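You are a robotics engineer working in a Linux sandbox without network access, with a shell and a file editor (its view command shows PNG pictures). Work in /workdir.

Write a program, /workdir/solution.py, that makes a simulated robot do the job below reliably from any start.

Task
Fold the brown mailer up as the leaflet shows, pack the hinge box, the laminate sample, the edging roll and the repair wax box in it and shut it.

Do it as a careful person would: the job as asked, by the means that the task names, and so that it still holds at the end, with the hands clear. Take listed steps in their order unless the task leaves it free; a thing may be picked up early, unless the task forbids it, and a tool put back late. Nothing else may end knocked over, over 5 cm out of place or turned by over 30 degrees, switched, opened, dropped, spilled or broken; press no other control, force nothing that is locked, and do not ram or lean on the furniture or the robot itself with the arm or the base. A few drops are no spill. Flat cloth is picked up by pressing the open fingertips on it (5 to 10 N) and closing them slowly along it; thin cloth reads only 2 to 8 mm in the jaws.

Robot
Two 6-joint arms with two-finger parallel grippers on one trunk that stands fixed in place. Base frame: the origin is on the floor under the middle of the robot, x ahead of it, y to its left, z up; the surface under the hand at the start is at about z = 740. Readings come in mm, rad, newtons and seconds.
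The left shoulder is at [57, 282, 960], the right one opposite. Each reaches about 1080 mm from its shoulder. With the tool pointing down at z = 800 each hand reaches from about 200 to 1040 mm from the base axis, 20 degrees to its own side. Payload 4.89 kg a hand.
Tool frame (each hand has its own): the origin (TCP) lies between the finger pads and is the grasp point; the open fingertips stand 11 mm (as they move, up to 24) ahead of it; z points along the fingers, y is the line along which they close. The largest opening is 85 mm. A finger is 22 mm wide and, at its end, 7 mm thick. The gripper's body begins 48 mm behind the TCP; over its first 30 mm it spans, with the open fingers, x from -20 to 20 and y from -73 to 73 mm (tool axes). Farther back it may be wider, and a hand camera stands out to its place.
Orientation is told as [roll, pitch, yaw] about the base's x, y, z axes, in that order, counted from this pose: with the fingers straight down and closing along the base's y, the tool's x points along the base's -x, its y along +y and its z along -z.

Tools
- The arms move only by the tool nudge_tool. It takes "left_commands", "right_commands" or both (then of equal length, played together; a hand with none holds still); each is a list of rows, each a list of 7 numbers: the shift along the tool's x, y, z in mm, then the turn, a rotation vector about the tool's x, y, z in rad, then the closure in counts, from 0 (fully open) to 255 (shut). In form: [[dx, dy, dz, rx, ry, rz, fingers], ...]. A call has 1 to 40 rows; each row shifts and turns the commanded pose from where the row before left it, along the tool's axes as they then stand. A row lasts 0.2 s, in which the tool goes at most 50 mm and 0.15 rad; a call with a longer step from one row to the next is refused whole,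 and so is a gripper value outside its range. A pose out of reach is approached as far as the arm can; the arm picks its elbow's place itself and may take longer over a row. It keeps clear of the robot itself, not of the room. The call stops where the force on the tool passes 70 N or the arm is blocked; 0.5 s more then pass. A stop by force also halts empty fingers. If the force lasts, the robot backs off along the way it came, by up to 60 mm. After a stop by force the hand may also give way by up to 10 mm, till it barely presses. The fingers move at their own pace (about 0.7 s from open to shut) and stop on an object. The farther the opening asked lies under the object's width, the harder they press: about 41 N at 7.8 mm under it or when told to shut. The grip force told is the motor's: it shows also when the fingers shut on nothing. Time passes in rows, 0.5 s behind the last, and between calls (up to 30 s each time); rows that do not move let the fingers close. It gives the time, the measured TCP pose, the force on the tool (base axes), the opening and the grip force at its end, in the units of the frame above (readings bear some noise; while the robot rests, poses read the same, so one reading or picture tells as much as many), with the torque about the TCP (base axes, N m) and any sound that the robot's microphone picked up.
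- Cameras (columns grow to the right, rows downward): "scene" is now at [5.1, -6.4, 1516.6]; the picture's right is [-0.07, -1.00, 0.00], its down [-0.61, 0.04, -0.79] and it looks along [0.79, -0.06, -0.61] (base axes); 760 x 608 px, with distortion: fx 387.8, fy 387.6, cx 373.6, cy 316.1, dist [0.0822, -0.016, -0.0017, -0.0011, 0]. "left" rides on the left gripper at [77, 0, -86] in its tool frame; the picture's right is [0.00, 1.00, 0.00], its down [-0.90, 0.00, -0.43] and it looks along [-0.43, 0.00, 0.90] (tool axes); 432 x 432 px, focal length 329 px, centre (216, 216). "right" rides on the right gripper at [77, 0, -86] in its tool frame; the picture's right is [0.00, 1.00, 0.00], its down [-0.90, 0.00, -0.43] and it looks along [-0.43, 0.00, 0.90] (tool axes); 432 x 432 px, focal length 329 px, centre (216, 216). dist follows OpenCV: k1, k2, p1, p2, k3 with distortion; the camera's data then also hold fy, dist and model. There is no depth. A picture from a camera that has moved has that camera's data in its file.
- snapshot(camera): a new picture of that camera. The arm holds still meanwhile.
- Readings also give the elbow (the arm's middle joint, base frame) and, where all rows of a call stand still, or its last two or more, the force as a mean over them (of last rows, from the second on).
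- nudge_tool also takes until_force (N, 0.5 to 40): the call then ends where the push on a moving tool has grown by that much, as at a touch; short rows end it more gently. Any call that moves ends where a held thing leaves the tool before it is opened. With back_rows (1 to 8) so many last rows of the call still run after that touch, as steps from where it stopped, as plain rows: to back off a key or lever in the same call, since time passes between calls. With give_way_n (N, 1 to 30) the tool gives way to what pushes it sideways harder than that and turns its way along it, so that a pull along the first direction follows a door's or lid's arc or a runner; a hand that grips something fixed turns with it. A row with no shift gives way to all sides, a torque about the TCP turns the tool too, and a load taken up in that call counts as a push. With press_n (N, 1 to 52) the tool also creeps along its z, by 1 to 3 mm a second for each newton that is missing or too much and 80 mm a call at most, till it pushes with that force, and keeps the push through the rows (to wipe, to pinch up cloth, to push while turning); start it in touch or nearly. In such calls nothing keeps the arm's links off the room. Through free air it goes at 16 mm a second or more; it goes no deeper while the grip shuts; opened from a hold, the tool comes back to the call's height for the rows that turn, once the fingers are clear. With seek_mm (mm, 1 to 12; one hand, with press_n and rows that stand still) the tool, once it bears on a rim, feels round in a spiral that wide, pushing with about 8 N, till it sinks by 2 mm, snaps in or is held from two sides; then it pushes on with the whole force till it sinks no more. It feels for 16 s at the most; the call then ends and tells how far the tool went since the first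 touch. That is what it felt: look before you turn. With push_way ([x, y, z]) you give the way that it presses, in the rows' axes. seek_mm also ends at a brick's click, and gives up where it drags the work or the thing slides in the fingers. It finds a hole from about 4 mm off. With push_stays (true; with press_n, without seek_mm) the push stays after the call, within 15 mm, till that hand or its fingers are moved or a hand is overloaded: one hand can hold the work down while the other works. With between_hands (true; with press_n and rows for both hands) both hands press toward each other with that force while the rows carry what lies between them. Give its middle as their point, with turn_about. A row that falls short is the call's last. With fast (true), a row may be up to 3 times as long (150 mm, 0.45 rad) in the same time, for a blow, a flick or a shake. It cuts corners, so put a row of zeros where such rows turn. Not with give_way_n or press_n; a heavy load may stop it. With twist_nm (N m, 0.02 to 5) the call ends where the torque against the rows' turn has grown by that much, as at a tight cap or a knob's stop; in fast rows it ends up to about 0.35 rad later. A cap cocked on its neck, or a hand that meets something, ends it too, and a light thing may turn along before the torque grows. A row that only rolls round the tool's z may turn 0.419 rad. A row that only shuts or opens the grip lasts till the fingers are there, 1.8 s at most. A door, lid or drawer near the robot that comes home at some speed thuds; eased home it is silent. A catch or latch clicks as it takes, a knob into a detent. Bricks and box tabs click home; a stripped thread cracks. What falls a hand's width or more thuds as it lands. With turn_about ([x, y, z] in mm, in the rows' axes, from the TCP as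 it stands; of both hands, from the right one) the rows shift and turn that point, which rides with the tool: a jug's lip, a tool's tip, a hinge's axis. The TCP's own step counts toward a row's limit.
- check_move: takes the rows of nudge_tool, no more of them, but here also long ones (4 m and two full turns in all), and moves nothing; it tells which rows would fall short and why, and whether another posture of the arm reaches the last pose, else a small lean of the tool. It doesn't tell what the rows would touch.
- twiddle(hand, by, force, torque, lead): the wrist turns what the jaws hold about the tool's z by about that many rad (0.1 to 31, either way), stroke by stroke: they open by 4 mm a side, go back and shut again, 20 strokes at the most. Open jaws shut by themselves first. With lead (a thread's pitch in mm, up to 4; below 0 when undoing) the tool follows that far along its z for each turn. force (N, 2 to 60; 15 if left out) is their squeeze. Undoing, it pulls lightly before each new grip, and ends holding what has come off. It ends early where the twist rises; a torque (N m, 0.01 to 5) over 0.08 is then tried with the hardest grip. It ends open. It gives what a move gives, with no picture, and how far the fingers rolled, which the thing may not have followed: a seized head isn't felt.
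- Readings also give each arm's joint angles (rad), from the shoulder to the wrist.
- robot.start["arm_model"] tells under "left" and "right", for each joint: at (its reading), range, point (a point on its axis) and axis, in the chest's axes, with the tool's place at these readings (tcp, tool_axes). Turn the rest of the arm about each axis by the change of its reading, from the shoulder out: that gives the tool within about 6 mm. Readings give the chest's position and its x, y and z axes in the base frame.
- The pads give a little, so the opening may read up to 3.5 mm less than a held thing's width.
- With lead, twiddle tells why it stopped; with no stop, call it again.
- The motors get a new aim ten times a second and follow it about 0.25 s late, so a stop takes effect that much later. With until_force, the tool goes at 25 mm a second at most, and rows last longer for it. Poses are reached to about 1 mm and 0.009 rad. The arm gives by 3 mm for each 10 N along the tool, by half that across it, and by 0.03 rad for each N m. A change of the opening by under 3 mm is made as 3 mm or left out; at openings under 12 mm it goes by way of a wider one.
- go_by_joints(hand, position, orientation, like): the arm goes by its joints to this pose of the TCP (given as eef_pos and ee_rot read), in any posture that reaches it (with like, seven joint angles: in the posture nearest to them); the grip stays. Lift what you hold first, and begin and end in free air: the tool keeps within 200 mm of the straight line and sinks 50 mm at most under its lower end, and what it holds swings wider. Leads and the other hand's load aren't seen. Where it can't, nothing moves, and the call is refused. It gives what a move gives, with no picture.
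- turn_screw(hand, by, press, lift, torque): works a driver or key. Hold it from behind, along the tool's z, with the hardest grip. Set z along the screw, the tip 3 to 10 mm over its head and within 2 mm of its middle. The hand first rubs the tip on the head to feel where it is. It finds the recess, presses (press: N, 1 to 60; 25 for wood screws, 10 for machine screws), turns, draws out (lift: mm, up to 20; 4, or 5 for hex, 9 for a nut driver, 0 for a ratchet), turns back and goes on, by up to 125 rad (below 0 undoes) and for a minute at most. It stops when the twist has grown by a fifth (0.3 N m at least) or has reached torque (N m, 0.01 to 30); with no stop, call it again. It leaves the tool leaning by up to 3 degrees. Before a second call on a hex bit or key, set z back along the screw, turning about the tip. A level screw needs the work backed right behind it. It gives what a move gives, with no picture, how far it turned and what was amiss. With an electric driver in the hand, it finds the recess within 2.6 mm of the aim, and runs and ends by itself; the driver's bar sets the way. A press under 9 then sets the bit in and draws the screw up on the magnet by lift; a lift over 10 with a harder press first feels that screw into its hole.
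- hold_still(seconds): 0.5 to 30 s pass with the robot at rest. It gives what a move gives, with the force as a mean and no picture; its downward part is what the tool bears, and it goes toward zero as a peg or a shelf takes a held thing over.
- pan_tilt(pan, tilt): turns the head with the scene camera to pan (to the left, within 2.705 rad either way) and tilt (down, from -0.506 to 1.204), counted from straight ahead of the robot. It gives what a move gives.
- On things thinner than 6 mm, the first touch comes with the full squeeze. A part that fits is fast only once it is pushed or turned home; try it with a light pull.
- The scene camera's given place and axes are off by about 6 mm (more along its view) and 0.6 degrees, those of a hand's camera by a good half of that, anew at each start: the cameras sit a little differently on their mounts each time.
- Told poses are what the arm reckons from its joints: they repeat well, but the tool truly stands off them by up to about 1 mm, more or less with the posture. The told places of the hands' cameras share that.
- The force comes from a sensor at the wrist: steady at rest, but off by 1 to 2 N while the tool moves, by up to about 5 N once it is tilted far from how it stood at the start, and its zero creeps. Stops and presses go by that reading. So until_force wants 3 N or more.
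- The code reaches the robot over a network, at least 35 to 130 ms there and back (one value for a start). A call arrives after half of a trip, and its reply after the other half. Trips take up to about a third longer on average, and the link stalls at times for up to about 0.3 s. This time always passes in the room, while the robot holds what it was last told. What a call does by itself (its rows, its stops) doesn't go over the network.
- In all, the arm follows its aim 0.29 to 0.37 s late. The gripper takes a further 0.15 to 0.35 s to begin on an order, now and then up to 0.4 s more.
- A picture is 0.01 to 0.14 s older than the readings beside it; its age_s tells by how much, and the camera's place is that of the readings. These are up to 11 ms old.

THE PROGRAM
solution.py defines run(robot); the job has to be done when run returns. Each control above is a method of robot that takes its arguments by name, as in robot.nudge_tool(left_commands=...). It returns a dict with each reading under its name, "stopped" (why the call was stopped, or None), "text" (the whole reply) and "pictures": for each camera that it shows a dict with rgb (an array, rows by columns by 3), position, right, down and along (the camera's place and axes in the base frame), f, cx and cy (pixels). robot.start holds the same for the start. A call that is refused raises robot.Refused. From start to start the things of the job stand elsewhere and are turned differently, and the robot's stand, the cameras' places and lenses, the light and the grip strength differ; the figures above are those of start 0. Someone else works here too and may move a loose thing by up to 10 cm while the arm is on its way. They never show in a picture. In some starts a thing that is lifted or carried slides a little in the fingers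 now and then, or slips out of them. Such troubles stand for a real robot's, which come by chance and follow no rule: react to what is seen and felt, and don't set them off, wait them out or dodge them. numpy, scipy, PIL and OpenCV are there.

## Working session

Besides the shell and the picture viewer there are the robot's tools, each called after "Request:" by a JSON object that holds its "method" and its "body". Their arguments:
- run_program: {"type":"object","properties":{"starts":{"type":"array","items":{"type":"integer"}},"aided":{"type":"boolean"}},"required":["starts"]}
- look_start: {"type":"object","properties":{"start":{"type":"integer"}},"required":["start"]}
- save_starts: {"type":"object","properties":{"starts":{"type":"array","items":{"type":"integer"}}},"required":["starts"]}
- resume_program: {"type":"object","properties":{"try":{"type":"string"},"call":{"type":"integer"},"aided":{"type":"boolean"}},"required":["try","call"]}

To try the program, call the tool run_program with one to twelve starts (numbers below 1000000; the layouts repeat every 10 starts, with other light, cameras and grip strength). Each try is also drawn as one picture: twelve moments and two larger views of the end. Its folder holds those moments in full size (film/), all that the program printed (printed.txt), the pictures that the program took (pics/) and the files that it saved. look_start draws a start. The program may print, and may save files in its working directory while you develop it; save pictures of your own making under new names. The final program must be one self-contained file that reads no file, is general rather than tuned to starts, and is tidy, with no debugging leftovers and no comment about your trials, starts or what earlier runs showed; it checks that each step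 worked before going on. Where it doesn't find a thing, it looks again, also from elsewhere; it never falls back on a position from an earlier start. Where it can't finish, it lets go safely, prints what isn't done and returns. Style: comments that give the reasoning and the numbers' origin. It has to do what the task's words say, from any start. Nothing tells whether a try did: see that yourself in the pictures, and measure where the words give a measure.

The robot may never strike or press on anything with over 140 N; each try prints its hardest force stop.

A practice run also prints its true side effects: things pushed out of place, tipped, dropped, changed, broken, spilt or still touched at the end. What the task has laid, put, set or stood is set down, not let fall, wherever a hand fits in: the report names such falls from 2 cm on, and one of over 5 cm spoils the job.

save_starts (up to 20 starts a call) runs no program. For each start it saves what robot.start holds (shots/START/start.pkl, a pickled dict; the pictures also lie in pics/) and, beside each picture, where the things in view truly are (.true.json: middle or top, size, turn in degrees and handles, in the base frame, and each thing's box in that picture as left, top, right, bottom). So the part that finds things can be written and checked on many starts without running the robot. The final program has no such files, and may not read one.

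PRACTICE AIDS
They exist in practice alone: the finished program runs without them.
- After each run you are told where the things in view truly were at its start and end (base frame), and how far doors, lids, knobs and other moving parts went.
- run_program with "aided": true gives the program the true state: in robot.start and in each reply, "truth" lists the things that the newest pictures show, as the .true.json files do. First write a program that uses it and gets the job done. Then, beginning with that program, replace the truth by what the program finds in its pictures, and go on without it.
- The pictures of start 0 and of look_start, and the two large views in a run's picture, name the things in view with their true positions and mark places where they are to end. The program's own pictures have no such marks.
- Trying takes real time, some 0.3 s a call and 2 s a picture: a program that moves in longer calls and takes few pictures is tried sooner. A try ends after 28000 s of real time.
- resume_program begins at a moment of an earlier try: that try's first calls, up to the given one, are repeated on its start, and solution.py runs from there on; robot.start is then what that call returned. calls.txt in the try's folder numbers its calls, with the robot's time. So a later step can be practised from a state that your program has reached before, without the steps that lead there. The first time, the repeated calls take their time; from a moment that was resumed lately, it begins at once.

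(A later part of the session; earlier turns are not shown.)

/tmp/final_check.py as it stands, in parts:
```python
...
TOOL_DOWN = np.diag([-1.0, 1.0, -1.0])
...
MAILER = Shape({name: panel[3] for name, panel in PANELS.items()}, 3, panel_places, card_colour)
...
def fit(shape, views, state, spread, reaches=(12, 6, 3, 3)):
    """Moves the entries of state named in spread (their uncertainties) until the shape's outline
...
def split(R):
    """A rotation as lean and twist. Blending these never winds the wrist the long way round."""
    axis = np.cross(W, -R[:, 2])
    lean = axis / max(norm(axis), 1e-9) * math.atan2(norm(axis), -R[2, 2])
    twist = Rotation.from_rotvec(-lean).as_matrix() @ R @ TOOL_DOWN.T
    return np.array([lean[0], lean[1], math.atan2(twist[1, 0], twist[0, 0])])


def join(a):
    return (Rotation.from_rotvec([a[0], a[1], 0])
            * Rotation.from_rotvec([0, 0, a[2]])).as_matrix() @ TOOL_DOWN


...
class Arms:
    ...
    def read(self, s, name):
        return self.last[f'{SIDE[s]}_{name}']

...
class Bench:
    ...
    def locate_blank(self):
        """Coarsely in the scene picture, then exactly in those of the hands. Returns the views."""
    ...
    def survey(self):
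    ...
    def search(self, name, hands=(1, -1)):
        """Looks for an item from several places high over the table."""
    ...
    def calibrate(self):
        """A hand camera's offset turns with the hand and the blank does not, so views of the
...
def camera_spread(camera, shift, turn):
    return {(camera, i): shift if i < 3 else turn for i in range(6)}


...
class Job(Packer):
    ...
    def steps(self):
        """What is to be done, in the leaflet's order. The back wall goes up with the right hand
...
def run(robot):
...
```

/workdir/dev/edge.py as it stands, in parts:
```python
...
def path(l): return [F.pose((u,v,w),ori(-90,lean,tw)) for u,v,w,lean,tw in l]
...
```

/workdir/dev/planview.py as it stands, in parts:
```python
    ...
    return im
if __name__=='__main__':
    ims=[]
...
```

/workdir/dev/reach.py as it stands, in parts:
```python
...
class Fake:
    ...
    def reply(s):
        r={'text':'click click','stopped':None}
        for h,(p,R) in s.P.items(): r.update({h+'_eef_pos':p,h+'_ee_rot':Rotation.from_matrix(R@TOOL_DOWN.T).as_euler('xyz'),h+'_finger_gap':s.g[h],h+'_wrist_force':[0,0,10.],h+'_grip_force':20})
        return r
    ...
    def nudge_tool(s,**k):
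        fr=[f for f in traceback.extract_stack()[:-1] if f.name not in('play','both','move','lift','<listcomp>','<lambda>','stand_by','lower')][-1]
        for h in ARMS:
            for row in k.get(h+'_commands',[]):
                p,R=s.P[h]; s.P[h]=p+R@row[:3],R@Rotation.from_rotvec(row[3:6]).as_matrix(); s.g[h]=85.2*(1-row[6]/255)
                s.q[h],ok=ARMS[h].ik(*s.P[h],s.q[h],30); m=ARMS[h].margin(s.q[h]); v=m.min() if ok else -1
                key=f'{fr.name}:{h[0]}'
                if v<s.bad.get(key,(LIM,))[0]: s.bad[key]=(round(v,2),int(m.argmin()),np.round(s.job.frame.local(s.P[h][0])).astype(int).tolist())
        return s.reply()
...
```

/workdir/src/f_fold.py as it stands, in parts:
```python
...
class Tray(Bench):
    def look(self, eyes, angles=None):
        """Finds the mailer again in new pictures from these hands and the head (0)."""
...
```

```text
truly, at the end (base frame, mm): brown mailer left wall top middle [653.0, 121.0, 804.0], turned to 92.7 degrees (shut 90.0, open 0.0); brown mailer right wall top middle [657.0, -79.0, 804.0], turned to 92.6 degrees (shut 90.0, open 0.0); brown mailer left outer wall middle [653.0, 124.0, 773.0], turned to 89.6 degrees (shut 90.0, open 0.0); brown mailer right outer wall middle [657.0, -83.0, 773.0], turned to 89.6 degrees (shut 90.0, open 0.0); brown mailer left inner wall middle [653.0, 117.0, 773.0], turned to 86.6 degrees (shut 90.0, open 0.0); brown mailer left lid wing middle [653.0, 111.0, 779.0], turned to 94.4 degrees (shut 90.0, open 0.0); brown mailer right lid wing middle [657.0, -70.0, 779.0], turned to 92.6 degrees (shut 90.0, open 0.0); brown mailer right inner wall middle [657.0, -75.0, 773.0], turned to 86.8 degrees (shut 90.0, open 0.0); brown mailer lid middle [655.0, 21.0,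 802.0], turned to 91.0 degrees (shut 90.0, open 0.0); brown mailer tuck flap middle [594.0, 20.0, 772.0], turned to 88.6 degrees (shut 90.0, open 0.0); brown mailer front wall middle [591.0, 20.0, 773.0], turned to 89.2 degrees (shut 90.0, open 0.0); brown mailer back wall middle [718.0, 22.0, 773.0], turned to 91.1 degrees (shut 90.0, open 0.0); leaflet middle [1052.0, 395.0, 873.0], turned -91.0 degrees
truly, parts that move: brown mailer right front ear turns from 90 (shut) to 0 (open) degrees: -0 at the start, -77.8 to 157.8 on the way, 89.6 at the end; brown mailer left front ear turns from 90 (shut) to 0 (open) degrees: -0 at the start, -78.9 to 159.9 on the way, 89.6 at the end; brown mailer left inner wall turns from 90 (shut) to 0 (open) degrees: 0 at the start, 0 to 110.2 on the way, 86.6 at the end; brown mailer left wall top turns from 90 (shut) to 0 (open) degrees: 0 at the start, 0 to 94.1 on the way, 92.7 at the end; brown mailer front wall turns from 90 (shut) to 0 (open) degrees: 0 at the start, -2 to 161.8 on the way, 89.2 at the end; brown mailer right wall top turns from 90 (shut) to 0 (open) degrees: 0 at the start, 0 to 94 on the way, 92.6 at the end; brown mailer left outer wall turns from 90 (shut) to 0 (open) degrees: 0 at the start, 0 to 90.4 on the way, 89.6 at the end; brown mailer right outer wall turns from 90 (shut) to 0 (open) degrees: 0 at the start, 0 to 90.4 on the way, 89.6 at the end
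The mailer is folded, packed and shut.

start 66: the program ran to its end; ended at 806 s after 435 calls; force stops 0; side effects: none; picture: runs/067_start66/film.png
truly, at the start (base frame, mm): brown mailer middle [717.0, 27.0, 741.0], turned -103.0 degrees; hinge box middle [700.0, 378.0, 749.0], turned 67.0 degrees; brown mailer inside top [721.0, 26.0, 743.0], turned -103.0 degrees; laminate sample middle [778.0, -335.0, 749.0], turned 136.0 degrees; edging roll middle [846.0, -241.0, 749.0], turned 57.0 degrees; repair wax box middle [884.0, 230.0, 748.0], turned 13.0 degrees; brown mailer right front ear middle [596.0, -77.0, 741.0], turned to -0.0 degrees (shut 90.0, open 0.0); brown mailer right inner wall middle [670.0, -172.0, 741.0], turned to 0.0 degrees (shut 90.0, open 0.0); brown mailer right wall top middle [678.0, -139.0, 741.0], turned to 0.0 degrees (shut 90.0, open 0.0); brown mailer right outer wall middle [686.0, -105.0, 741.0], turned to 0.0 degrees (shut 90.0, open 0.0); brown mailer left inner wall middle [764.0, 225.0, 741.0], turned to 0.0 degrees (shut 90.0, open 0.0); brown mailer left wall top middle [756.0, 192.0, 741.0], turned to 0.0 degrees (shut 90.0, open 0.0); brown mailer left front ear middle [655.0, 173.0, 741.0], turned to -0.0 degrees (shut 90.0, open 0.0); brown mailer left outer wall middle [748.0, 158.0, 741.0], turned to 0.0 degrees (shut 90.0, open 0.0); brown mailer front wall middle [624.0, 49.0, 741.0], turned to 0.0 degrees (shut 90.0, open 0.0); brown mailer right back ear middle [779.0, -120.0, 741.0], turned to 0.0 degrees (shut 90.0, open 0.0)
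truly, at the end (base frame, mm): brown mailer left wall top middle [654.0, 125.0, 804.0], turned to 91.5 degrees (shut 90.0, open 0.0); brown mailer right wall top middle [655.0, -75.0, 804.0], turned to 91.6 degrees (shut 90.0, open 0.0); brown mailer left outer wall middle [654.0, 128.0, 773.0], turned to 89.6 degrees (shut 90.0, open 0.0); brown mailer left lid wing middle [654.0, 115.0, 779.0], turned to 93.3 degrees (shut 90.0, open 0.0); brown mailer right outer wall middle [655.0, -79.0, 773.0], turned to 89.6 degrees (shut 90.0, open 0.0); brown mailer left inner wall middle [654.0, 121.0, 773.0], turned to 87.8 degrees (shut 90.0, open 0.0); brown mailer right lid wing middle [655.0, -66.0, 779.0], turned to 92.5 degrees (shut 90.0, open 0.0); brown mailer right inner wall middle [655.0, -72.0, 773.0], turned to 87.7 degrees (shut 90.0, open 0.0); brown mailer lid middle [655.0, 25.0, 802.0], turned to 91.3 degrees (shut 90.0, open 0.0); brown mailer tuck flap middle [593.0, 24.0, 772.0], turned to 88.3 degrees (shut 90.0, open 0.0); brown mailer front wall middle [590.0, 24.0, 773.0], turned to 89.5 degrees (shut 90.0, open 0.0); brown mailer back wall middle [718.0, 25.0, 773.0], turned to 90.9 degrees (shut 90.0, open 0.0); leaflet middle [1053.0, 398.0, 873.0], turned -91.0 degrees
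truly, parts that move: brown mailer right front ear turns from 90 (shut) to 0 (open) degrees: -0 at the start, -76.1 to 159.3 on the way, 89.6 at the end; brown mailer right inner wall turns from 90 (shut) to 0 (open) degrees: 0 at the start, 0 to 109.4 on the way, 87.7 at the end; brown mailer right wall top turns from 90 (shut) to 0 (open) degrees: 0 at the start, 0 to 94 on the way, 91.6 at the end; brown mailer right outer wall turns from 90 (shut) to 0 (open) degrees: 0 at the start, 0 to 90.4 on the way, 89.6 at the end; brown mailer left inner wall turns from 90 (shut) to 0 (open) degrees: 0 at the start, 0 to 114.8 on the way, 87.8 at the end; brown mailer left wall top turns from 90 (shut) to 0 (open) degrees: 0 at the start, 0 to 94 on the way, 91.5 at the end; brown mailer left front ear turns from 90 (shut) to 0 (open) degrees: -0 at the start, -78.9 to 159.5 on the way, 89.6 at the end; brown mailer left outer wall turns from 90 (shut) to 0 (open) degrees: 0 at the start, 0 to 90.4 on the way, 89.6 at the end
The laminate sample slipped out of the fingers.
The mailer is folded, packed and shut.

start 67: the program ran to its end; ended at 744 s after 409 calls; force stops 0; side effects: none; picture: runs/067_start67/film.png
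truly, at the start (base frame, mm): brown mailer middle [734.0, 18.0, 741.0], turned -83.0 degrees; hinge box middle [859.0, 376.0, 749.0], turned -54.0 degrees; brown mailer inside top [738.0, 19.0, 743.0], turned -83.0 degrees; laminate sample middle [687.0, -276.0, 749.0], turned 160.0 degrees; edging roll middle [808.0, -338.0, 749.0], turned 38.0 degrees; repair wax box middle [718.0, 317.0, 748.0], turned -7.0 degrees; brown mailer left front ear middle [625.0, 135.0, 741.0], turned to -0.0 degrees (shut 90.0, open 0.0); brown mailer right front ear middle [656.0, -121.0, 741.0], turned to -0.0 degrees (shut 90.0, open 0.0); brown mailer left inner wall middle [710.0, 221.0, 741.0], turned to 0.0 degrees (shut 90.0, open 0.0); brown mailer left wall top middle [714.0, 187.0, 741.0], turned to 0.0 degrees (shut 90.0, open 0.0); brown mailer left outer wall middle [718.0, 152.0, 741.0], turned to 0.0 degrees (shut 90.0, open 0.0); brown mailer right wall top middle [754.0, -151.0, 741.0], turned to 0.0 degrees (shut 90.0, open 0.0); brown mailer right inner wall middle [758.0, -185.0, 741.0], turned to 0.0 degrees (shut 90.0, open 0.0); brown mailer right outer wall middle [750.0, -116.0, 741.0], turned to 0.0 degrees (shut 90.0, open 0.0); brown mailer front wall middle [639.0, 7.0, 741.0], turned to 0.0 degrees (shut 90.0, open 0.0); brown mailer left back ear middle [812.0, 157.0, 741.0], turned to 0.0 degrees (shut 90.0, open 0.0)
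truly, at the end (base frame, mm): brown mailer left wall top middle [652.0, 123.0, 804.0], turned to 92.0 degrees (shut 90.0, open 0.0); brown mailer right wall top middle [660.0, -78.0, 804.0], turned to 91.7 degrees (shut 90.0, open 0.0); brown mailer left outer wall middle [652.0, 126.0, 773.0], turned to 89.6 degrees (shut 90.0, open 0.0); brown mailer right outer wall middle [660.0, -81.0, 773.0], turned to 89.6 degrees (shut 90.0, open 0.0); brown mailer left lid wing middle [653.0, 113.0, 779.0], turned to 93.5 degrees (shut 90.0, open 0.0); brown mailer left inner wall middle [652.0, 119.0, 773.0], turned to 87.3 degrees (shut 90.0, open 0.0); brown mailer right lid wing middle [660.0, -68.0, 779.0], turned to 92.4 degrees (shut 90.0, open 0.0); brown mailer right inner wall middle [660.0, -74.0, 773.0], turned to 87.6 degrees (shut 90.0, open 0.0); brown mailer lid middle [657.0, 23.0, 802.0], turned to 91.4 degrees (shut 90.0, open 0.0); brown mailer tuck flap middle [595.0, 20.0, 772.0], turned to 88.2 degrees (shut 90.0, open 0.0); brown mailer front wall middle [592.0, 20.0, 773.0], turned to 89.7 degrees (shut 90.0, open 0.0); brown mailer back wall middle [719.0, 25.0, 773.0], turned to 90.7 degrees (shut 90.0, open 0.0)
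truly, parts that move: brown mailer left front ear turns from 90 (shut) to 0 (open) degrees: -0 at the start, -78.9 to 158.9 on the way, 89.6 at the end; brown mailer right front ear turns from 90 (shut) to 0 (open) degrees: -0 at the start, -75.2 to 159.3 on the way, 89.6 at the end; brown mailer left inner wall turns from 90 (shut) to 0 (open) degrees: 0 at the start, 0 to 112.5 on the way, 87.3 at the end; brown mailer left wall top turns from 90 (shut) to 0 (open) degrees: 0 at the start, 0 to 94 on the way, 92 at the end; brown mailer left outer wall turns from 90 (shut) to 0 (open) degrees: 0 at the start, 0 to 90.4 on the way, 89.6 at the end; brown mailer right wall top turns from 90 (shut) to 0 (open) degrees: 0 at the start, 0 to 94.9 on the way, 91.7 at the end; brown mailer right inner wall turns from 90 (shut) to 0 (open) degrees: 0 at the start, 0 to 104.8 on the way, 87.6 at the end; brown mailer right outer wall turns from 90 (shut) to 0 (open) degrees: 0 at the start, 0 to 90.4 on the way, 89.6 at the end
The laminate sample slipped out of the fingers.
The laminate sample slipped out of the fingers.
The mailer is folded, packed and shut.

start 68: the program ran to its end; ended at 930 s after 499 calls; force stops 0; side effects: none; picture: runs/067_start68/film.png
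truly, at the start (base frame, mm): brown mailer middle [877.0, -80.0, 741.0], turned 132.0 degrees; hinge box middle [694.0, 195.0, 749.0], turned 69.0 degrees; brown mailer inside top [874.0, -83.0, 743.0], turned 132.0 degrees; laminate sample middle [847.0, -392.0, 749.0], turned -133.0 degrees; edging roll middle [740.0, -442.0, 749.0], turned 10.0 degrees; repair wax box middle [801.0, 174.0, 748.0], turned 15.0 degrees; brown mailer tuck flap middle [667.0, -266.0, 741.0], turned to -0.0 degrees (shut 90.0, open 0.0); brown mailer lid middle [735.0, -206.0, 741.0], turned to 0.0 degrees (shut 90.0, open 0.0); brown mailer right inner wall middle [741.0, 73.0, 741.0], turned to 0.0 degrees (shut 90.0, open 0.0); brown mailer right lid wing middle [657.0, -120.0, 741.0], turned to 0.0 degrees (shut 90.0, open 0.0); brown mailer right wall top middle [764.0, 47.0, 741.0], turned to 0.0 degrees (shut 90.0, open 0.0); brown mailer left lid wing middle [810.0, -293.0, 741.0], turned to 0.0 degrees (shut 90.0, open 0.0); brown mailer right back ear middle [721.0, -46.0, 741.0], turned to 0.0 degrees (shut 90.0, open 0.0); brown mailer right outer wall middle [787.0, 21.0, 741.0], turned to 0.0 degrees (shut 90.0, open 0.0); brown mailer back wall middle [805.0, -144.0, 741.0], turned to -0.0 degrees (shut 90.0, open 0.0); brown mailer left back ear middle [891.0, -239.0, 741.0], turned to 0.0 degrees (shut 90.0, open 0.0)
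truly, at the end (base frame, mm): brown mailer middle [654.0, -72.0, 741.0], turned -89.0 degrees; hinge box middle [689.0, -36.0, 752.0], turned -89.0 degrees; brown mailer inside top [658.0, -72.0, 743.0], turned -89.0 degrees; laminate sample middle [690.0, -119.0, 752.0], turned -89.0 degrees; edging roll middle [633.0, -104.0, 752.0], turned 12.0 degrees; repair wax box middle [631.0, -24.0, 751.0], turned 92.0 degrees; brown mailer left wall top middle [653.0, 28.0, 804.0], turned to 91.9 degrees (shut 90.0, open 0.0); brown mailer right wall top middle [655.0, -172.0, 804.0], turned to 92.8 degrees (shut 90.0, open 0.0); brown mailer left outer wall middle [653.0, 32.0, 773.0], turned to 89.6 degrees (shut 90.0, open 0.0); brown mailer right outer wall middle [655.0, -175.0, 773.0], turned to 89.6 degrees (shut 90.0, open 0.0); brown mailer left inner wall middle [653.0, 25.0, 773.0], turned to 87.5 degrees (shut 90.0, open 0.0); brown mailer left lid wing middle [653.0, 19.0, 779.0], turned to 93.8 degrees (shut 90.0, open 0.0); brown mailer right lid wing middle [655.0, -162.0, 779.0], turned to 93.8 degrees (shut 90.0, open 0.0); brown mailer right inner wall middle [655.0, -168.0, 773.0], turned to 86.6 degrees (shut 90.0, open 0.0); brown mailer lid middle [655.0, -72.0, 802.0], turned to 91.1 degrees (shut 90.0, open 0.0); brown mailer tuck flap middle [593.0, -72.0, 772.0], turned to 88.5 degrees (shut 90.0, open 0.0)
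truly, parts that move: brown mailer tuck flap turns from 90 (shut) to 0 (open) degrees: -0 at the start, -0 to 113.5 on the way, 88.5 at the end; brown mailer lid turns from 90 (shut) to 0 (open) degrees: 0 at the start, -52.8 to 91.1 on the way, 91.1 at the end; brown mailer right inner wall turns from 90 (shut) to 0 (open) degrees: 0 at the start, 0 to 108.6 on the way, 86.6 at the end; brown mailer right lid wing turns from 90 (shut) to 0 (open) degrees: 0 at the start, -20.3 to 161.7 on the way, 93.8 at the end; brown mailer right wall top turns from 90 (shut) to 0 (open) degrees: 0 at the start, 0 to 94 on the way, 92.8 at the end; brown mailer left lid wing turns from 90 (shut) to 0 (open) degrees: 0 at the start, 0 to 161.5 on the way, 93.8 at the end; brown mailer right back ear turns from 90 (shut) to 0 (open) degrees: 0 at the start, -78.9 to 157.5 on the way, 89.6 at the end; brown mailer right outer wall turns from 90 (shut) to 0 (open) degrees: 0 at the start, 0 to 90.4 on the way, 89.6 at the end
The mailer is folded, packed and shut.

start 69: the program ran to its end; ended at 874 s after 496 calls; force stops 0; side effects: none; picture: runs/067_start69/film.png
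truly, at the start (base frame, mm): brown mailer middle [774.0, -227.0, 741.0], turned 7.0 degrees; hinge box middle [718.0, 123.0, 749.0], turned -128.0 degrees; brown mailer inside top [773.0, -223.0, 743.0], turned 7.0 degrees; laminate sample middle [825.0, -482.0, 749.0], turned 9.0 degrees; edging roll middle [711.0, -457.0, 749.0], turned -171.0 degrees; repair wax box middle [764.0, 251.0, 748.0], turned 131.0 degrees; brown mailer left front ear middle [658.0, -337.0, 741.0], turned to -0.0 degrees (shut 90.0, open 0.0); brown mailer left lid wing middle [634.0, -53.0, 741.0], turned to 0.0 degrees (shut 90.0, open 0.0); brown mailer front wall middle [786.0, -322.0, 741.0], turned to 0.0 degrees (shut 90.0, open 0.0); brown mailer left wall top middle [605.0, -249.0, 741.0], turned to -0.0 degrees (shut 90.0, open 0.0); brown mailer left outer wall middle [640.0, -244.0, 741.0], turned to -0.0 degrees (shut 90.0, open 0.0); brown mailer left inner wall middle [571.0, -253.0, 741.0], turned to -0.0 degrees (shut 90.0, open 0.0); brown mailer tuck flap middle [738.0, 50.0, 741.0], turned to -0.0 degrees (shut 90.0, open 0.0); brown mailer lid middle [749.0, -39.0, 741.0], turned to 0.0 degrees (shut 90.0, open 0.0); brown mailer left back ear middle [634.0, -150.0, 741.0], turned to 0.0 degrees (shut 90.0, open 0.0); brown mailer right front ear middle [913.0, -304.0, 741.0], turned to -0.0 degrees (shut 90.0, open 0.0)
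truly, at the end (base frame, mm): brown mailer middle [654.0, -128.0, 741.0], turned -89.0 degrees; hinge box middle [688.0, -86.0, 752.0], turned 91.0 degrees; brown mailer inside top [658.0, -128.0, 743.0], turned -89.0 degrees; laminate sample middle [690.0, -171.0, 752.0], turned 91.0 degrees; edging roll middle [634.0, -161.0, 752.0], turned -169.0 degrees; repair wax box middle [632.0, -81.0, 751.0], turned 92.0 degrees; brown mailer right wall top middle [656.0, -228.0, 804.0], turned to 91.9 degrees (shut 90.0, open 0.0); brown mailer left wall top middle [651.0, -28.0, 804.0], turned to 91.2 degrees (shut 90.0, open 0.0); brown mailer right outer wall middle [656.0, -232.0, 773.0], turned to 89.6 degrees (shut 90.0, open 0.0); brown mailer left outer wall middle [651.0, -25.0, 773.0], turned to 89.6 degrees (shut 90.0, open 0.0); brown mailer right inner wall middle [656.0, -224.0, 773.0], turned to 87.5 degrees (shut 90.0, open 0.0); brown mailer right lid wing middle [656.0, -218.0, 779.0], turned to 94.4 degrees (shut 90.0, open 0.0); brown mailer left lid wing middle [652.0, -37.0, 779.0], turned to 91.5 degrees (shut 90.0, open 0.0); brown mailer lid middle [654.0, -128.0, 802.0], turned to 91.3 degrees (shut 90.0, open 0.0); brown mailer tuck flap middle [592.0, -130.0, 772.0], turned to 88.3 degrees (shut 90.0, open 0.0); brown mailer front wall middle [589.0, -130.0, 773.0], turned to 89.5 degrees (shut 90.0, open 0.0)
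truly, parts that move: brown mailer left front ear turns from 90 (shut) to 0 (open) degrees: -0 at the start, -78.9 to 157.3 on the way, 89.6 at the end; brown mailer left lid wing turns from 90 (shut) to 0 (open) degrees: 0 at the start, 0 to 158.2 on the way, 91.5 at the end; brown mailer front wall turns from 90 (shut) to 0 (open) degrees: 0 at the start, -2 to 161.7 on the way, 89.5 at the end; brown mailer left wall top turns from 90 (shut) to 0 (open) degrees: -0 at the start, -0 to 93.7 on the way, 91.2 at the end; brown mailer left outer wall turns from 90 (shut) to 0 (open) degrees: -0 at the start, -0 to 90.5 on the way, 89.6 at the end; brown mailer left inner wall turns from 90 (shut) to 0 (open) degrees: -0 at the start, -0 to 112 on the way, 88.2 at the end; brown mailer tuck flap turns from 90 (shut) to 0 (open) degrees: -0 at the start, -0 to 114.2 on the way, 88.3 at the end; brown mailer lid turns from 90 (shut) to 0 (open) degrees: 0 at the start, -52.2 to 91.3 on the way, 91.3 at the end
The mailer is folded, packed and shut.

start 73: the program ran to its end; ended at 818 s after 466 calls; force stops 0; side effects: none; picture: runs/067_start73/film.png
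truly, at the start (base frame, mm): brown mailer middle [749.0, -76.0, 741.0], turned -103.0 degrees; hinge box middle [742.0, 239.0, 749.0], turned -61.0 degrees; brown mailer inside top [753.0, -77.0, 743.0], turned -103.0 degrees; laminate sample middle [735.0, -385.0, 749.0], turned -33.0 degrees; edging roll middle [958.0, -440.0, 749.0], turned 101.0 degrees; repair wax box middle [966.0, 193.0, 748.0], turned 21.0 degrees; brown mailer right inner wall middle [702.0, -275.0, 741.0], turned to 0.0 degrees (shut 90.0, open 0.0); brown mailer right wall top middle [710.0, -242.0, 741.0], turned to 0.0 degrees (shut 90.0, open 0.0); brown mailer right outer wall middle [718.0, -208.0, 741.0], turned to 0.0 degrees (shut 90.0, open 0.0); brown mailer right front ear middle [627.0, -180.0, 741.0], turned to -0.0 degrees (shut 90.0, open 0.0); brown mailer right back ear middle [811.0, -223.0, 741.0], turned to 0.0 degrees (shut 90.0, open 0.0); brown mailer left front ear middle [687.0, 71.0, 741.0], turned to -0.0 degrees (shut 90.0, open 0.0); brown mailer front wall middle [656.0, -54.0, 741.0], turned to 0.0 degrees (shut 90.0, open 0.0); brown mailer right lid wing middle [908.0, -233.0, 741.0], turned to 0.0 degrees (shut 90.0, open 0.0); brown mailer left outer wall middle [780.0, 55.0, 741.0], turned to 0.0 degrees (shut 90.0, open 0.0); brown mailer left wall top middle [788.0, 89.0, 741.0], turned to 0.0 degrees (shut 90.0, open 0.0)
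truly, at the end (base frame, mm): brown mailer middle [704.0, -77.0, 741.0], turned -89.0 degrees; hinge box middle [738.0, -39.0, 752.0], turned -89.0 degrees; brown mailer inside top [708.0, -77.0, 743.0], turned -89.0 degrees; laminate sample middle [741.0, -119.0, 752.0], turned 91.0 degrees; edging roll middle [683.0, -109.0, 752.0], turned 105.0 degrees; repair wax box middle [681.0, -32.0, 751.0], turned 93.0 degrees; brown mailer right wall top middle [706.0, -177.0, 804.0], turned to 91.9 degrees (shut 90.0, open 0.0); brown mailer left wall top middle [702.0, 23.0, 804.0], turned to 91.2 degrees (shut 90.0, open 0.0); brown mailer right outer wall middle [706.0, -181.0, 773.0], turned to 89.6 degrees (shut 90.0, open 0.0); brown mailer left outer wall middle [702.0, 26.0, 773.0], turned to 89.6 degrees (shut 90.0, open 0.0); brown mailer right inner wall middle [706.0, -174.0, 773.0], turned to 87.5 degrees (shut 90.0, open 0.0); brown mailer right lid wing middle [706.0, -167.0, 779.0], turned to 94.8 degrees (shut 90.0, open 0.0); brown mailer left lid wing middle [702.0, 13.0, 779.0], turned to 93.5 degrees (shut 90.0, open 0.0); brown mailer left inner wall middle [702.0, 19.0, 773.0], turned to 88.2 degrees (shut 90.0, open 0.0); brown mailer lid middle [705.0, -77.0, 802.0], turned to 91.3 degrees (shut 90.0, open 0.0); brown mailer tuck flap middle [643.0, -79.0, 772.0], turned to 88.2 degrees (shut 90.0, open 0.0)
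truly, parts that move: brown mailer right inner wall turns from 90 (shut) to 0 (open) degrees: 0 at the start, 0 to 100.4 on the way, 87.5 at the end; brown mailer right wall top turns from 90 (shut) to 0 (open) degrees: 0 at the start, 0 to 94.1 on the way, 91.9 at the end; brown mailer right outer wall turns from 90 (shut) to 0 (open) degrees: 0 at the start, 0 to 90.4 on the way, 89.6 at the end; brown mailer right front ear turns from 90 (shut) to 0 (open) degrees: -0 at the start, -76.3 to 159 on the way, 89.6 at the end; brown mailer right back ear turns from 90 (shut) to 0 (open) degrees: 0 at the start, -78.9 to 157.5 on the way, 90 at the end; brown mailer left front ear turns from 90 (shut) to 0 (open) degrees: -0 at the start, -78.9 to 161 on the way, 89.6 at the end; brown mailer front wall turns from 90 (shut) to 0 (open) degrees: 0 at the start, -2.1 to 161.8 on the way, 89.6 at the end; brown mailer right lid wing turns from 90 (shut) to 0 (open) degrees: 0 at the start, -19 to 163.5 on the way, 94.8 at the end
The mailer is folded, packed and shut.
```

```bash
cd /workdir && cat src/b_see.py && ls runs/067_start60/pics/*.png | tail -16 | xargs -n1 basename | tr '\n' ' '
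```

```text
# ---------------------------------------------------------------- seeing
# Each camera has its own colour cast, so colours are taken relative to the grey table top.
# "Warmth" is log(red / blue): 0 for the table, 0.42 for the card, 0.2 for the floor.

CARD_WARMTH = 0.42
TABLE_SIZE = (600, 1200)


class View:
    """A picture with its camera. `state` holds the corrections to the camera's told place."""

    def __init__(self, camera, picture, gap=85):
        self.camera, self.picture = camera, picture
        self.rgb = cv2.GaussianBlur(picture['rgb'].astype(np.float32), (0, 0), 0.7) + 4
        self.height, self.width = self.rgb.shape[:2]
        self.free = np.ones((self.height, self.width), np.float32)
        if camera != 'scene':
            # The hand's own fingers fill the foot of its picture: the sides when they are open,
            # the middle when they are shut.
            self.free[254:] = 0
            if gap > 80:
                self.free[:400, 116:316] = 1
            elif gap < 3:
                self.free[:320, :166] = self.free[:320, 266:] = 1

    def balance(self, grey):
        self.rgb = self.rgb / np.float32(grey)
        log = np.log(self.rgb)
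        self.warm, self.red = log[..., 0] - log[..., 2], log[..., 0] - log[..., 1]
        # Exposure changes from picture to picture, so lightness counts from its bright parts.
        self.light = log.mean(2) - np.percentile(log.mean(2)[self.free > 0], 85)
        return self

    def place(self, state):
        told = np.stack([self.picture[k] for k in ('right', 'down', 'along')], 1)
        c = np.array([state.get((self.camera, i), 0.0) for i in range(6)])
        return self.picture['position'] + told @ c[:3], told @ rot(c[3:], 1)

    def project(self, points, state):
        eye, axes = self.place(state)
        d, c = (np.asarray(points, float) - eye) @ axes, self.picture
        x, y = (np.clip(d[..., i] / np.maximum(d[..., 2], 10), -3, 3) for i in (0, 1))
        if 'dist' in c:
            k1, k2, p1, p2 = c['dist'][:4]
            r = np.minimum(x * x + y * y, 3)
            k = 1 + k1 * r + k2 * r * r
            x, y = (x * k + 2 * p1 * x * y + p2 * (r + 2 * x * x),
                    y * k + 2 * p2 * x * y + p1 * (r + 2 * y * y))
        return np.stack([c['f'] * x + c['cx'], c.get('fy', c['f']) * y + c['cy']], -1) - 0.5


def sample(image, pixels):
    pixels = np.float32(pixels)
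    flat = pixels.ndim == 2
    pixels = pixels[None] if flat else pixels
    out = cv2.remap(image, pixels[..., 0], pixels[..., 1], cv2.INTER_LINEAR)
    return out[0] if flat else out


def grid(xs, ys, z=TABLE_Z):
    x, y = np.meshgrid(xs, ys, indexing='ij')
    return np.stack([x, y, np.full(x.shape, z)], -1)


def table_grey(view):
    """Colour of the table: the middle of the less warm part of what lies before the robot."""
    pixels = view.project(grid(np.arange(680, 950, 6), np.arange(-480, 480, 6)), {})
    rgb = sample(view.rgb, pixels)[sample(view.free, pixels) > 0.99]
    rgb = rgb[rgb.sum(1) > 0.6 * np.median(rgb.sum(1))]
    warm = np.log(rgb[:, 0] / rgb[:, 2])
    return np.median(rgb[warm < np.percentile(warm, 15) + 0.15], 0)


def box_frame(state):
    return Frame(state['x'], state['y'], state['yaw'])


def panel_places(state):
    """Rotation and shift that take each panel from the flat blank to the room."""
    frame = box_frame(state)
    places = {'base': (frame.R, frame.o)}
    for name, (parent, crease, axis, _) in PANELS.items():
        if parent:
            Q, c = rot(axis, state.get(name, 0.0)), np.array([*crease, 1.5])
            R, t = places[parent]
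            places[name] = R @ Q, R @ (c - Q @ c) + t
    return places


def draw_prism(mask, low, high):
    low, high = (np.round(p * 16).astype(np.int32) for p in (low, high))
    for face in (low, high):
        cv2.fillPoly(mask, [face], 1, shift=4)
    for side in np.stack([low, np.roll(low, 1, 0), np.roll(high, 1, 0), high], 1):
        cv2.fillConvexPoly(mask, side, 1, shift=4)


class Shape:
    """Flat outlines with a thickness, each placed by places(state); `colour` maps a view to
    1 where it shows the shape's colour and 0 where it shows the table."""

    def __init__(self, outlines, thickness, places, colour):
        self.thickness, self.places, self.colour = thickness, places, colour
        self.corners, self.rims = {}, {}
        for name, outline in outlines.items():
            corners = np.array([(u, v, 0.0) for u, v in outline])
            rim = []
            for a, b in zip(corners, np.roll(corners, -1, 0)):
                n = max(1, round(norm(b - a) / 5))
                rim += [(a + (b - a) * (i + 0.5) / n, (b - a) / norm(b - a)) for i in range(n)]
            self.corners[name], self.rims[name] = corners, np.array(rim)

    def mask(self, view, state):
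        mask = np.zeros((view.height, view.width), np.float32)
        for name, (R, t) in self.places(state).items():
            draw_prism(mask, *(view.project((self.corners[name] + w * W) @ R.T + t, state)
                               for w in (0, self.thickness)))
        return mask

    def silhouette(self, view, state):
        """Points of the shape on its outline in the picture, with the outward direction there."""
        mask = self.mask(view, state)
        names, points, outward = [], [], []
        for name, (R, t) in self.places(state).items():
            rim, along = self.rims[name][:, 0], self.rims[name][:, 1]
            low, high, ahead = (view.project((rim + d) @ R.T + t, state)
                                for d in (0, self.thickness * W, along))
            across = (ahead - low)[:, ::-1] * (1, -1)
            across /= np.linalg.norm(across, axis=1, keepdims=True) + 1e-9
            for n in (across, -across):
                upper = (((high - low) * n).sum(1) > 0)[:, None]
                pixel = np.where(upper, high, low)
                keep = sample(view.free, pixel) > 0.99
                for step in (2, 5):
                    keep &= sample(mask, pixel + step * n) < 0.3
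                names += [name] * int(keep.sum())
                points.append((rim + upper * self.thickness * W)[keep])
                outward.append(n[keep])
        return np.array(names), np.vstack(points), np.vstack(outward)

    def pixels(self, view, state, names, points, outward):
        world = np.zeros_like(points)
        for name, (R, t) in self.places(state).items():
            own = names == name
            world[own] = points[own] @ R.T + t
        return view.project(world, state) + state.get((view.camera, 'blur'), 0.0) * outward


def card_colour(view):
    return np.clip(view.warm / CARD_WARMTH, 0, 1)


MAILER = Shape({name: panel[3] for name, panel in PANELS.items()}, 3, panel_places, card_colour)


def find_edges(view, colour, pixels, outward, reach):
    """Offset along each outward direction at which the colour gives way to bare table."""
    steps = np.arange(-reach - 4, reach + 4.1, 0.5)
    line = pixels[:, None] + outward[:, None] * steps[:, None]
    profile, light, free = (sample(image, line) for image in (colour, view.light, view.free))
    inner, outer = (cv2.filter2D(profile, -1, np.float32([k]) / 5)
                    for k in ([1] * 5 + [0] * 6, [0] * 6 + [1] * 5))
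    drop = inner - outer
    rows = np.arange(len(pixels))
    best = 8 + np.argmax((drop - 0.25 * np.abs(steps) / reach)[:, 8:-8], 1)
    near = best[:, None] + np.arange(-5, 6)
    slope = np.maximum(profile[rows[:, None], near - 1] - profile[rows[:, None], near + 1], 0) ** 2
    offset = (slope * steps[near]).sum(1) / (slope.sum(1) + 1e-9)
    # The black grippers are colourless too, but far darker than the table in any shadow.
    good = ((drop[rows, best] > 0.45) & (profile[rows, best + 7] < 0.35)
            & (light[rows, best + 7] > -1.3)
            & (np.minimum(free[rows, best - 8], free[rows, best + 8]) > 0.99))
    return offset, good


def fit(shape, views, state, spread, reaches=(12, 6, 3, 3)):
    """Moves the entries of state named in spread (their uncertainties) until the shape's outline
    lies on the edges in the views. Returns the new state and the number of points that agree."""
    keys, sigma = list(spread), np.array(list(spread.values()), float)
    state = {**{k: 0.0 for k in keys}, **state}
    start = np.array([state[k] for k in keys], float)
    colours, agree = [shape.colour(view) for view in views], 0
    for reach in reaches:
        rows, misses = [], []
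        for view, colour in zip(views, colours):
            names, points, outward = shape.silhouette(view, state)
            if not len(names):
                continue
            pixels = shape.pixels(view, state, names, points, outward)
            offset, good = find_edges(view, colour, pixels, outward, reach)
            names, points, outward, pixels = names[good], points[good], outward[good], pixels[good]
            moved = [shape.pixels(view, {**state, k: state[k] + 0.05}, names, points, outward)
                     for k in keys]
            rows.append(np.stack([((m - pixels) * outward).sum(1) / 0.05 for m in moved], 1))
            misses.append(offset[good])
        if not rows:
            return state, 0
        J, miss = np.vstack(rows), np.concatenate(misses)
        now, step = np.array([state[k] for k in keys]), np.zeros(len(keys))
        # Neighbouring points share their errors, so a point counts as good to 2 pixels only.
        for scale in np.geomspace(reach, max(0.7, reach / 6), 6):
            weight = 0.25 / (1 + ((miss - J @ step) / scale) ** 2) ** 2
            step = np.linalg.solve(J.T @ (J * weight[:, None]) + np.diag(sigma ** -2),
                                   J.T @ (weight * miss) + (start - now) / sigma ** 2)
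        state = {**state, **dict(zip(keys, now + step))}
        agree = int((np.abs(miss - J @ step) < 1.5).sum())
    return state, agree


def search_state(views, state, ranges):
    """Tries each entry of state over its range (low, high, step) and keeps the value at which the
    mailer covers most card and least else. The arms, black and blue, count for neither."""
    evidence = []
    for view in views:
        # Log(red / green) is over 0.15 for the card and under 0.11 for the brownish floor.
        card = np.clip((view.red - 0.125) / 0.04, -1, 1)
        evidence.append(card * view.free * ((view.light > -1) | (card > 0)) * (view.warm > -0.2))

    def score(trial):
        return sum(float((MAILER.mask(v, trial) * e).sum()) for v, e in zip(views, evidence))

    for key, (low, high, step) in list(ranges.items()) * min(2, len(ranges)):
        values = np.arange(low, high + step / 2, step)
        scores = np.array([score({**state, key: value}) for value in values])
        # Where card lies before card, many values do as well: then the expected one stands.
        close = values[scores > scores.max() - 60]
        state = {**state, key: float(close[np.argmin(abs(close - state.get(key, 0)))])}
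    return state


def track(views, state, angles, slack):
    """The mailer in these views, starting from its expected state. Its place may be off by about
    `slack`; each panel named in `angles` may stand anywhere in the range given."""
    if slack > 10:
        state = search_state(views, state, {key: (state[key] - d, state[key] + d, d / 12) for key, d
                                            in (('x', 100), ('y', 100), ('yaw', 30))})
    state = search_state(views, state, {key: (*span, 5) for key, span in angles.items()})
    spread = {key: 6 if key in angles else 3 if abs(state.get(key, 0)) > 5 else 1
              for key in PANELS if key != 'base'}
    return fit(MAILER, views, state, {**spread, 'x': slack, 'y': slack, 'yaw': slack / 3},
               (12, 8, 4, 3, 3))
133_right.png 134_scene.png 142_left.png 143_scene.png 151_left.png 152_scene.png 160_left.png 161_scene.png 165_left.png 166_scene.png 174_left.png 175_scene.png 179_left.png 180_scene.png 188_left.png 189_scene.png 
```

```bash
cd /workdir && python3 - <<'E'
from PIL import Image
d='runs/067_start60/pics/'
im=Image.new('RGB',(1296,432))
im.paste(Image.open(d+'160_left.png'),(0,0)); im.paste(Image.open(d+'161_scene.png').crop((250,130,520,400)).resize((432,432)),(432,0)); im.paste(Image.open('runs/067_start62/pics/'+sorted(f for f in __import__('os').listdir('runs/067_start62/pics') if f.endswith('left.png') and 140<int(f[:3])<200)[1]),(864,0)); im.save('/tmp/s60.png')
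E
cat dev/off.py | head -40; cat runs/067_start60/pics/161_scene.json
```

```text
import glob,pickle,os
exec(''.join(open(f).read() for f in sorted(glob.glob('/workdir/src/*.py'))))
_h=open('/workdir/dev/hooks.py').read(); exec(_h[:_h.index('class Proxy')])
def lv(f):
    cam,pic,last,state,grey,table,T=pickle.load(open(f,'rb'))
    v=View(cam,pic,last[cam+'_finger_gap'] if cam!='scene' else 0).balance(grey[cam]); v.last=last
    return v,state,table,T
def tstate(state,T):
    F=tframe(T); s=dict(state)
    if F: s.update(x=F.x,y=F.y,yaw=F.yaw)
    s.update({TN.get(n,n):t['now'] for n,t in T.items() if 'now' in t}); return s
def overlay(v,state,k=1):
    im=cv2.resize(v.picture['rgb'][...,::-1],None,fx=k,fy=k,interpolation=cv2.INTER_CUBIC); fr=cv2.resize(v.free,None,fx=k,fy=k)
    im[fr<.5]=(im[fr<.5]*0.6+(0,0,70)).astype(np.uint8)
    nm,pt,o=MAILER.silhouette(v,state)
    if len(nm):
        px=MAILER.pixels(v,state,nm,pt,o); off,g=find_edges(v,card_colour(v),px,o,3)
        for p,a in zip(px,g): cv2.circle(im,tuple(np.round((p+.5)*k-.5).astype(int)),1,(0,255,0) if a else (255,0,255),-1)
    return im
def tile(ims,n):
    h=max(i.shape[0] for i in ims); w=max(i.shape[1] for i in ims); ims=[np.pad(i,((0,h-i.shape[0]),(0,w-i.shape[1]),(0,0))) for i in ims]
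    while len(ims)%n: ims.append(0*ims[0])
    cv2.imwrite('/tmp/s.png',np.vstack([np.hstack(ims[k:k+n]) for k in range(0,len(ims),n)]))
{"position": [-2.8, -1.9, 1502.9], "right": [-0.0234, -0.9997, 0.0], "down": [-0.7228, 0.0169, -0.6909], "along": [0.6907, -0.0162, -0.723], "f": 301.6, "cx": 373.6, "cy": 316.1, "fy": 301.5, "dist": [0.0822, -0.016, -0.0017, -0.0011, 0], "model": "radial", "age_s": 0.098}
```

View /tmp/s60.png

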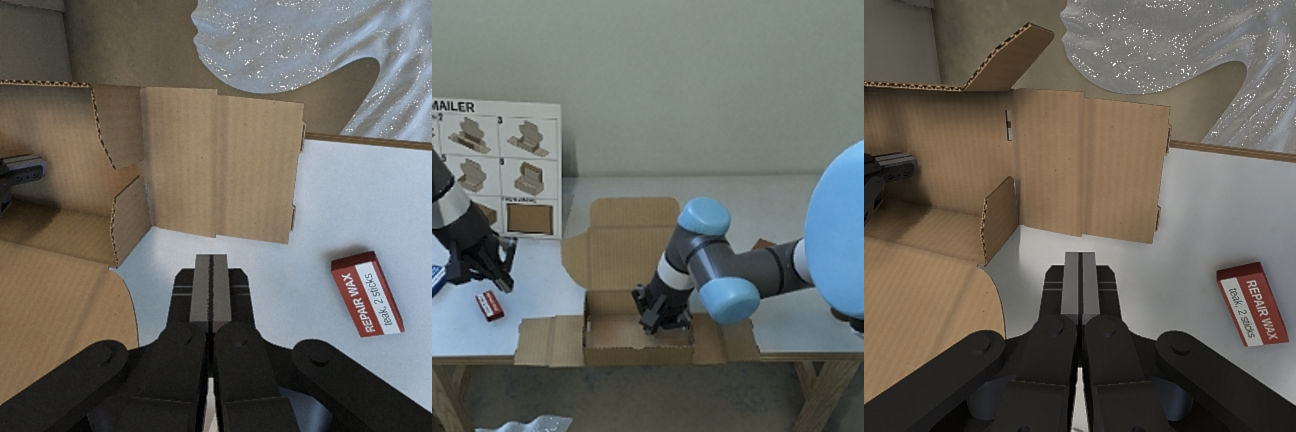

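```bash
cd /workdir && nproc && cat > dev/replay.py <<'E'
"""replays the saved pictures of final runs; dumps every look as (pictures, gaps, state, angles, result) to /tmp/looks"""
import glob,sys,json,os,pickle
from multiprocessing import Pool
exec(''.join(open(f).read() for f in sorted(glob.glob('/workdir/src/*.py'))))
cv2.setNumThreads(1)
def load(f):
    d=json.load(open(f[:-4]+'.json')); d={k:np.array(v) if isinstance(v,list) else v for k,v in d.items()}; d['rgb']=cv2.imread(f)[...,::-1].copy(); return d
class End(Exception): pass
class Fake:
    Refused=KeyError
    def __init__(s,run):
        s.files=[f for f in sorted(glob.glob(f'{run}/pics/*.png')) if not os.path.basename(f).startswith('000')]
        s.seq=''.join(f.split('_')[-1][0].upper() for f in s.files); s.i=0
        s.P={h:(np.array([600,y,1000.]),TOOL_DOWN) for h,y in(('left',280),('right',-280))}; s.g={h:85.2 for h in s.P}; s.start=s.reply()
    def reply(s):
        r={'text':'click click','stopped':None}
        for h,(p,R) in s.P.items(): r.update({h+'_eef_pos':p,h+'_ee_rot':Rotation.from_matrix(R@TOOL_DOWN.T).as_euler('xyz'),h+'_finger_gap':s.g[h],h+'_wrist_force':[0,0,10.],h+'_grip_force':20})
        return r
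    def hold_still(s,**k): return s.reply()
    pan_tilt=hold_still
    def nudge_tool(s,**k):
        for h in s.P:
            for row in k.get(h+'_commands',[]):
                p,R=s.P[h]; s.P[h]=p+R@row[:3],R@Rotation.from_rotvec(row[3:6]).as_matrix(); s.g[h]=85.2*(1-row[6]/255)
        return s.reply()
    def snapshot(s,camera):
        if s.i>=len(s.seq) or s.seq[s.i]!=camera[0].upper(): raise End(f'{s.i} {camera}')
        s.i+=1; p=load(s.files[s.i-1]); p['file']=s.files[s.i-1]; return {'pictures':{camera:p}}
def one(run):
    r=Fake(run); j=Job(r); out=[]; log=[]; look=j.look; step=['']
    def lk(eyes,angles=None):
        before=dict(j.state); gaps=[j.arms.read(s,'finger_gap') if s else 0 for s in eyes]
        v=look(eyes,angles); out.append(dict(step=step[0],files=[x.picture['file'] for x in v],gaps=gaps,grey=dict(j.grey),table=j.table,state=before,angles=angles,after=dict(j.state))); return v
    j.look=lk
    try:
        j.survey(); r.i=r.seq.index('SRLRLRLRLSRLSRSRS',3) if 'SRLRLRLRLSRLSRSRS' in r.seq[3:] else 0
        j.locate_blank(); j.calibrate(); scene=j.locate_blank()[0]; j.state=fit(MAILER,[scene],j.state,camera_spread('scene',4,0.4),(4,2,2))[0]
        for n,f in j.steps()[2:]:
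            if n.startswith('pack'):
                m=re.search('RSRSLSLS(.S){3,4}$',r.seq)
                if not m: break
                r.i=m.start(); continue
            step[0]=n; f()
    except (End,Trouble) as e: log.append(f'{step[0]}: {e!r}')
    pickle.dump(out,open(f'/tmp/looks/{os.path.basename(run)}.pkl','wb')); return run[-11:],len(out),log
if __name__=='__main__':
    os.makedirs('/tmp/looks',exist_ok=True)
    for x in Pool().imap(one,sorted(sum((glob.glob(f'/workdir/runs/{a}') for a in sys.argv[1:]),[]))):
        if x[2] or x[1]<20: print(x)
E
time OMP_NUM_THREADS=1 python3 dev/replay.py '062_*' '064_*' '067_*'
```

```text
2
Trying again: the panel "left front ear" stands at only -45 degrees.
Trying again: the panel "left front ear" stands at only -45 degrees.
('062_start41', 15, [])
('064_start57', 11, ["lock the left side wall: End('45 left')"])
('067_start60', 13, ['fold the left front ear: Trouble(\'the panel "left front ear" stands at only -45 degrees\')'])
real	2m17.163s
user	4m13.469s
sys	0m5.152s
```

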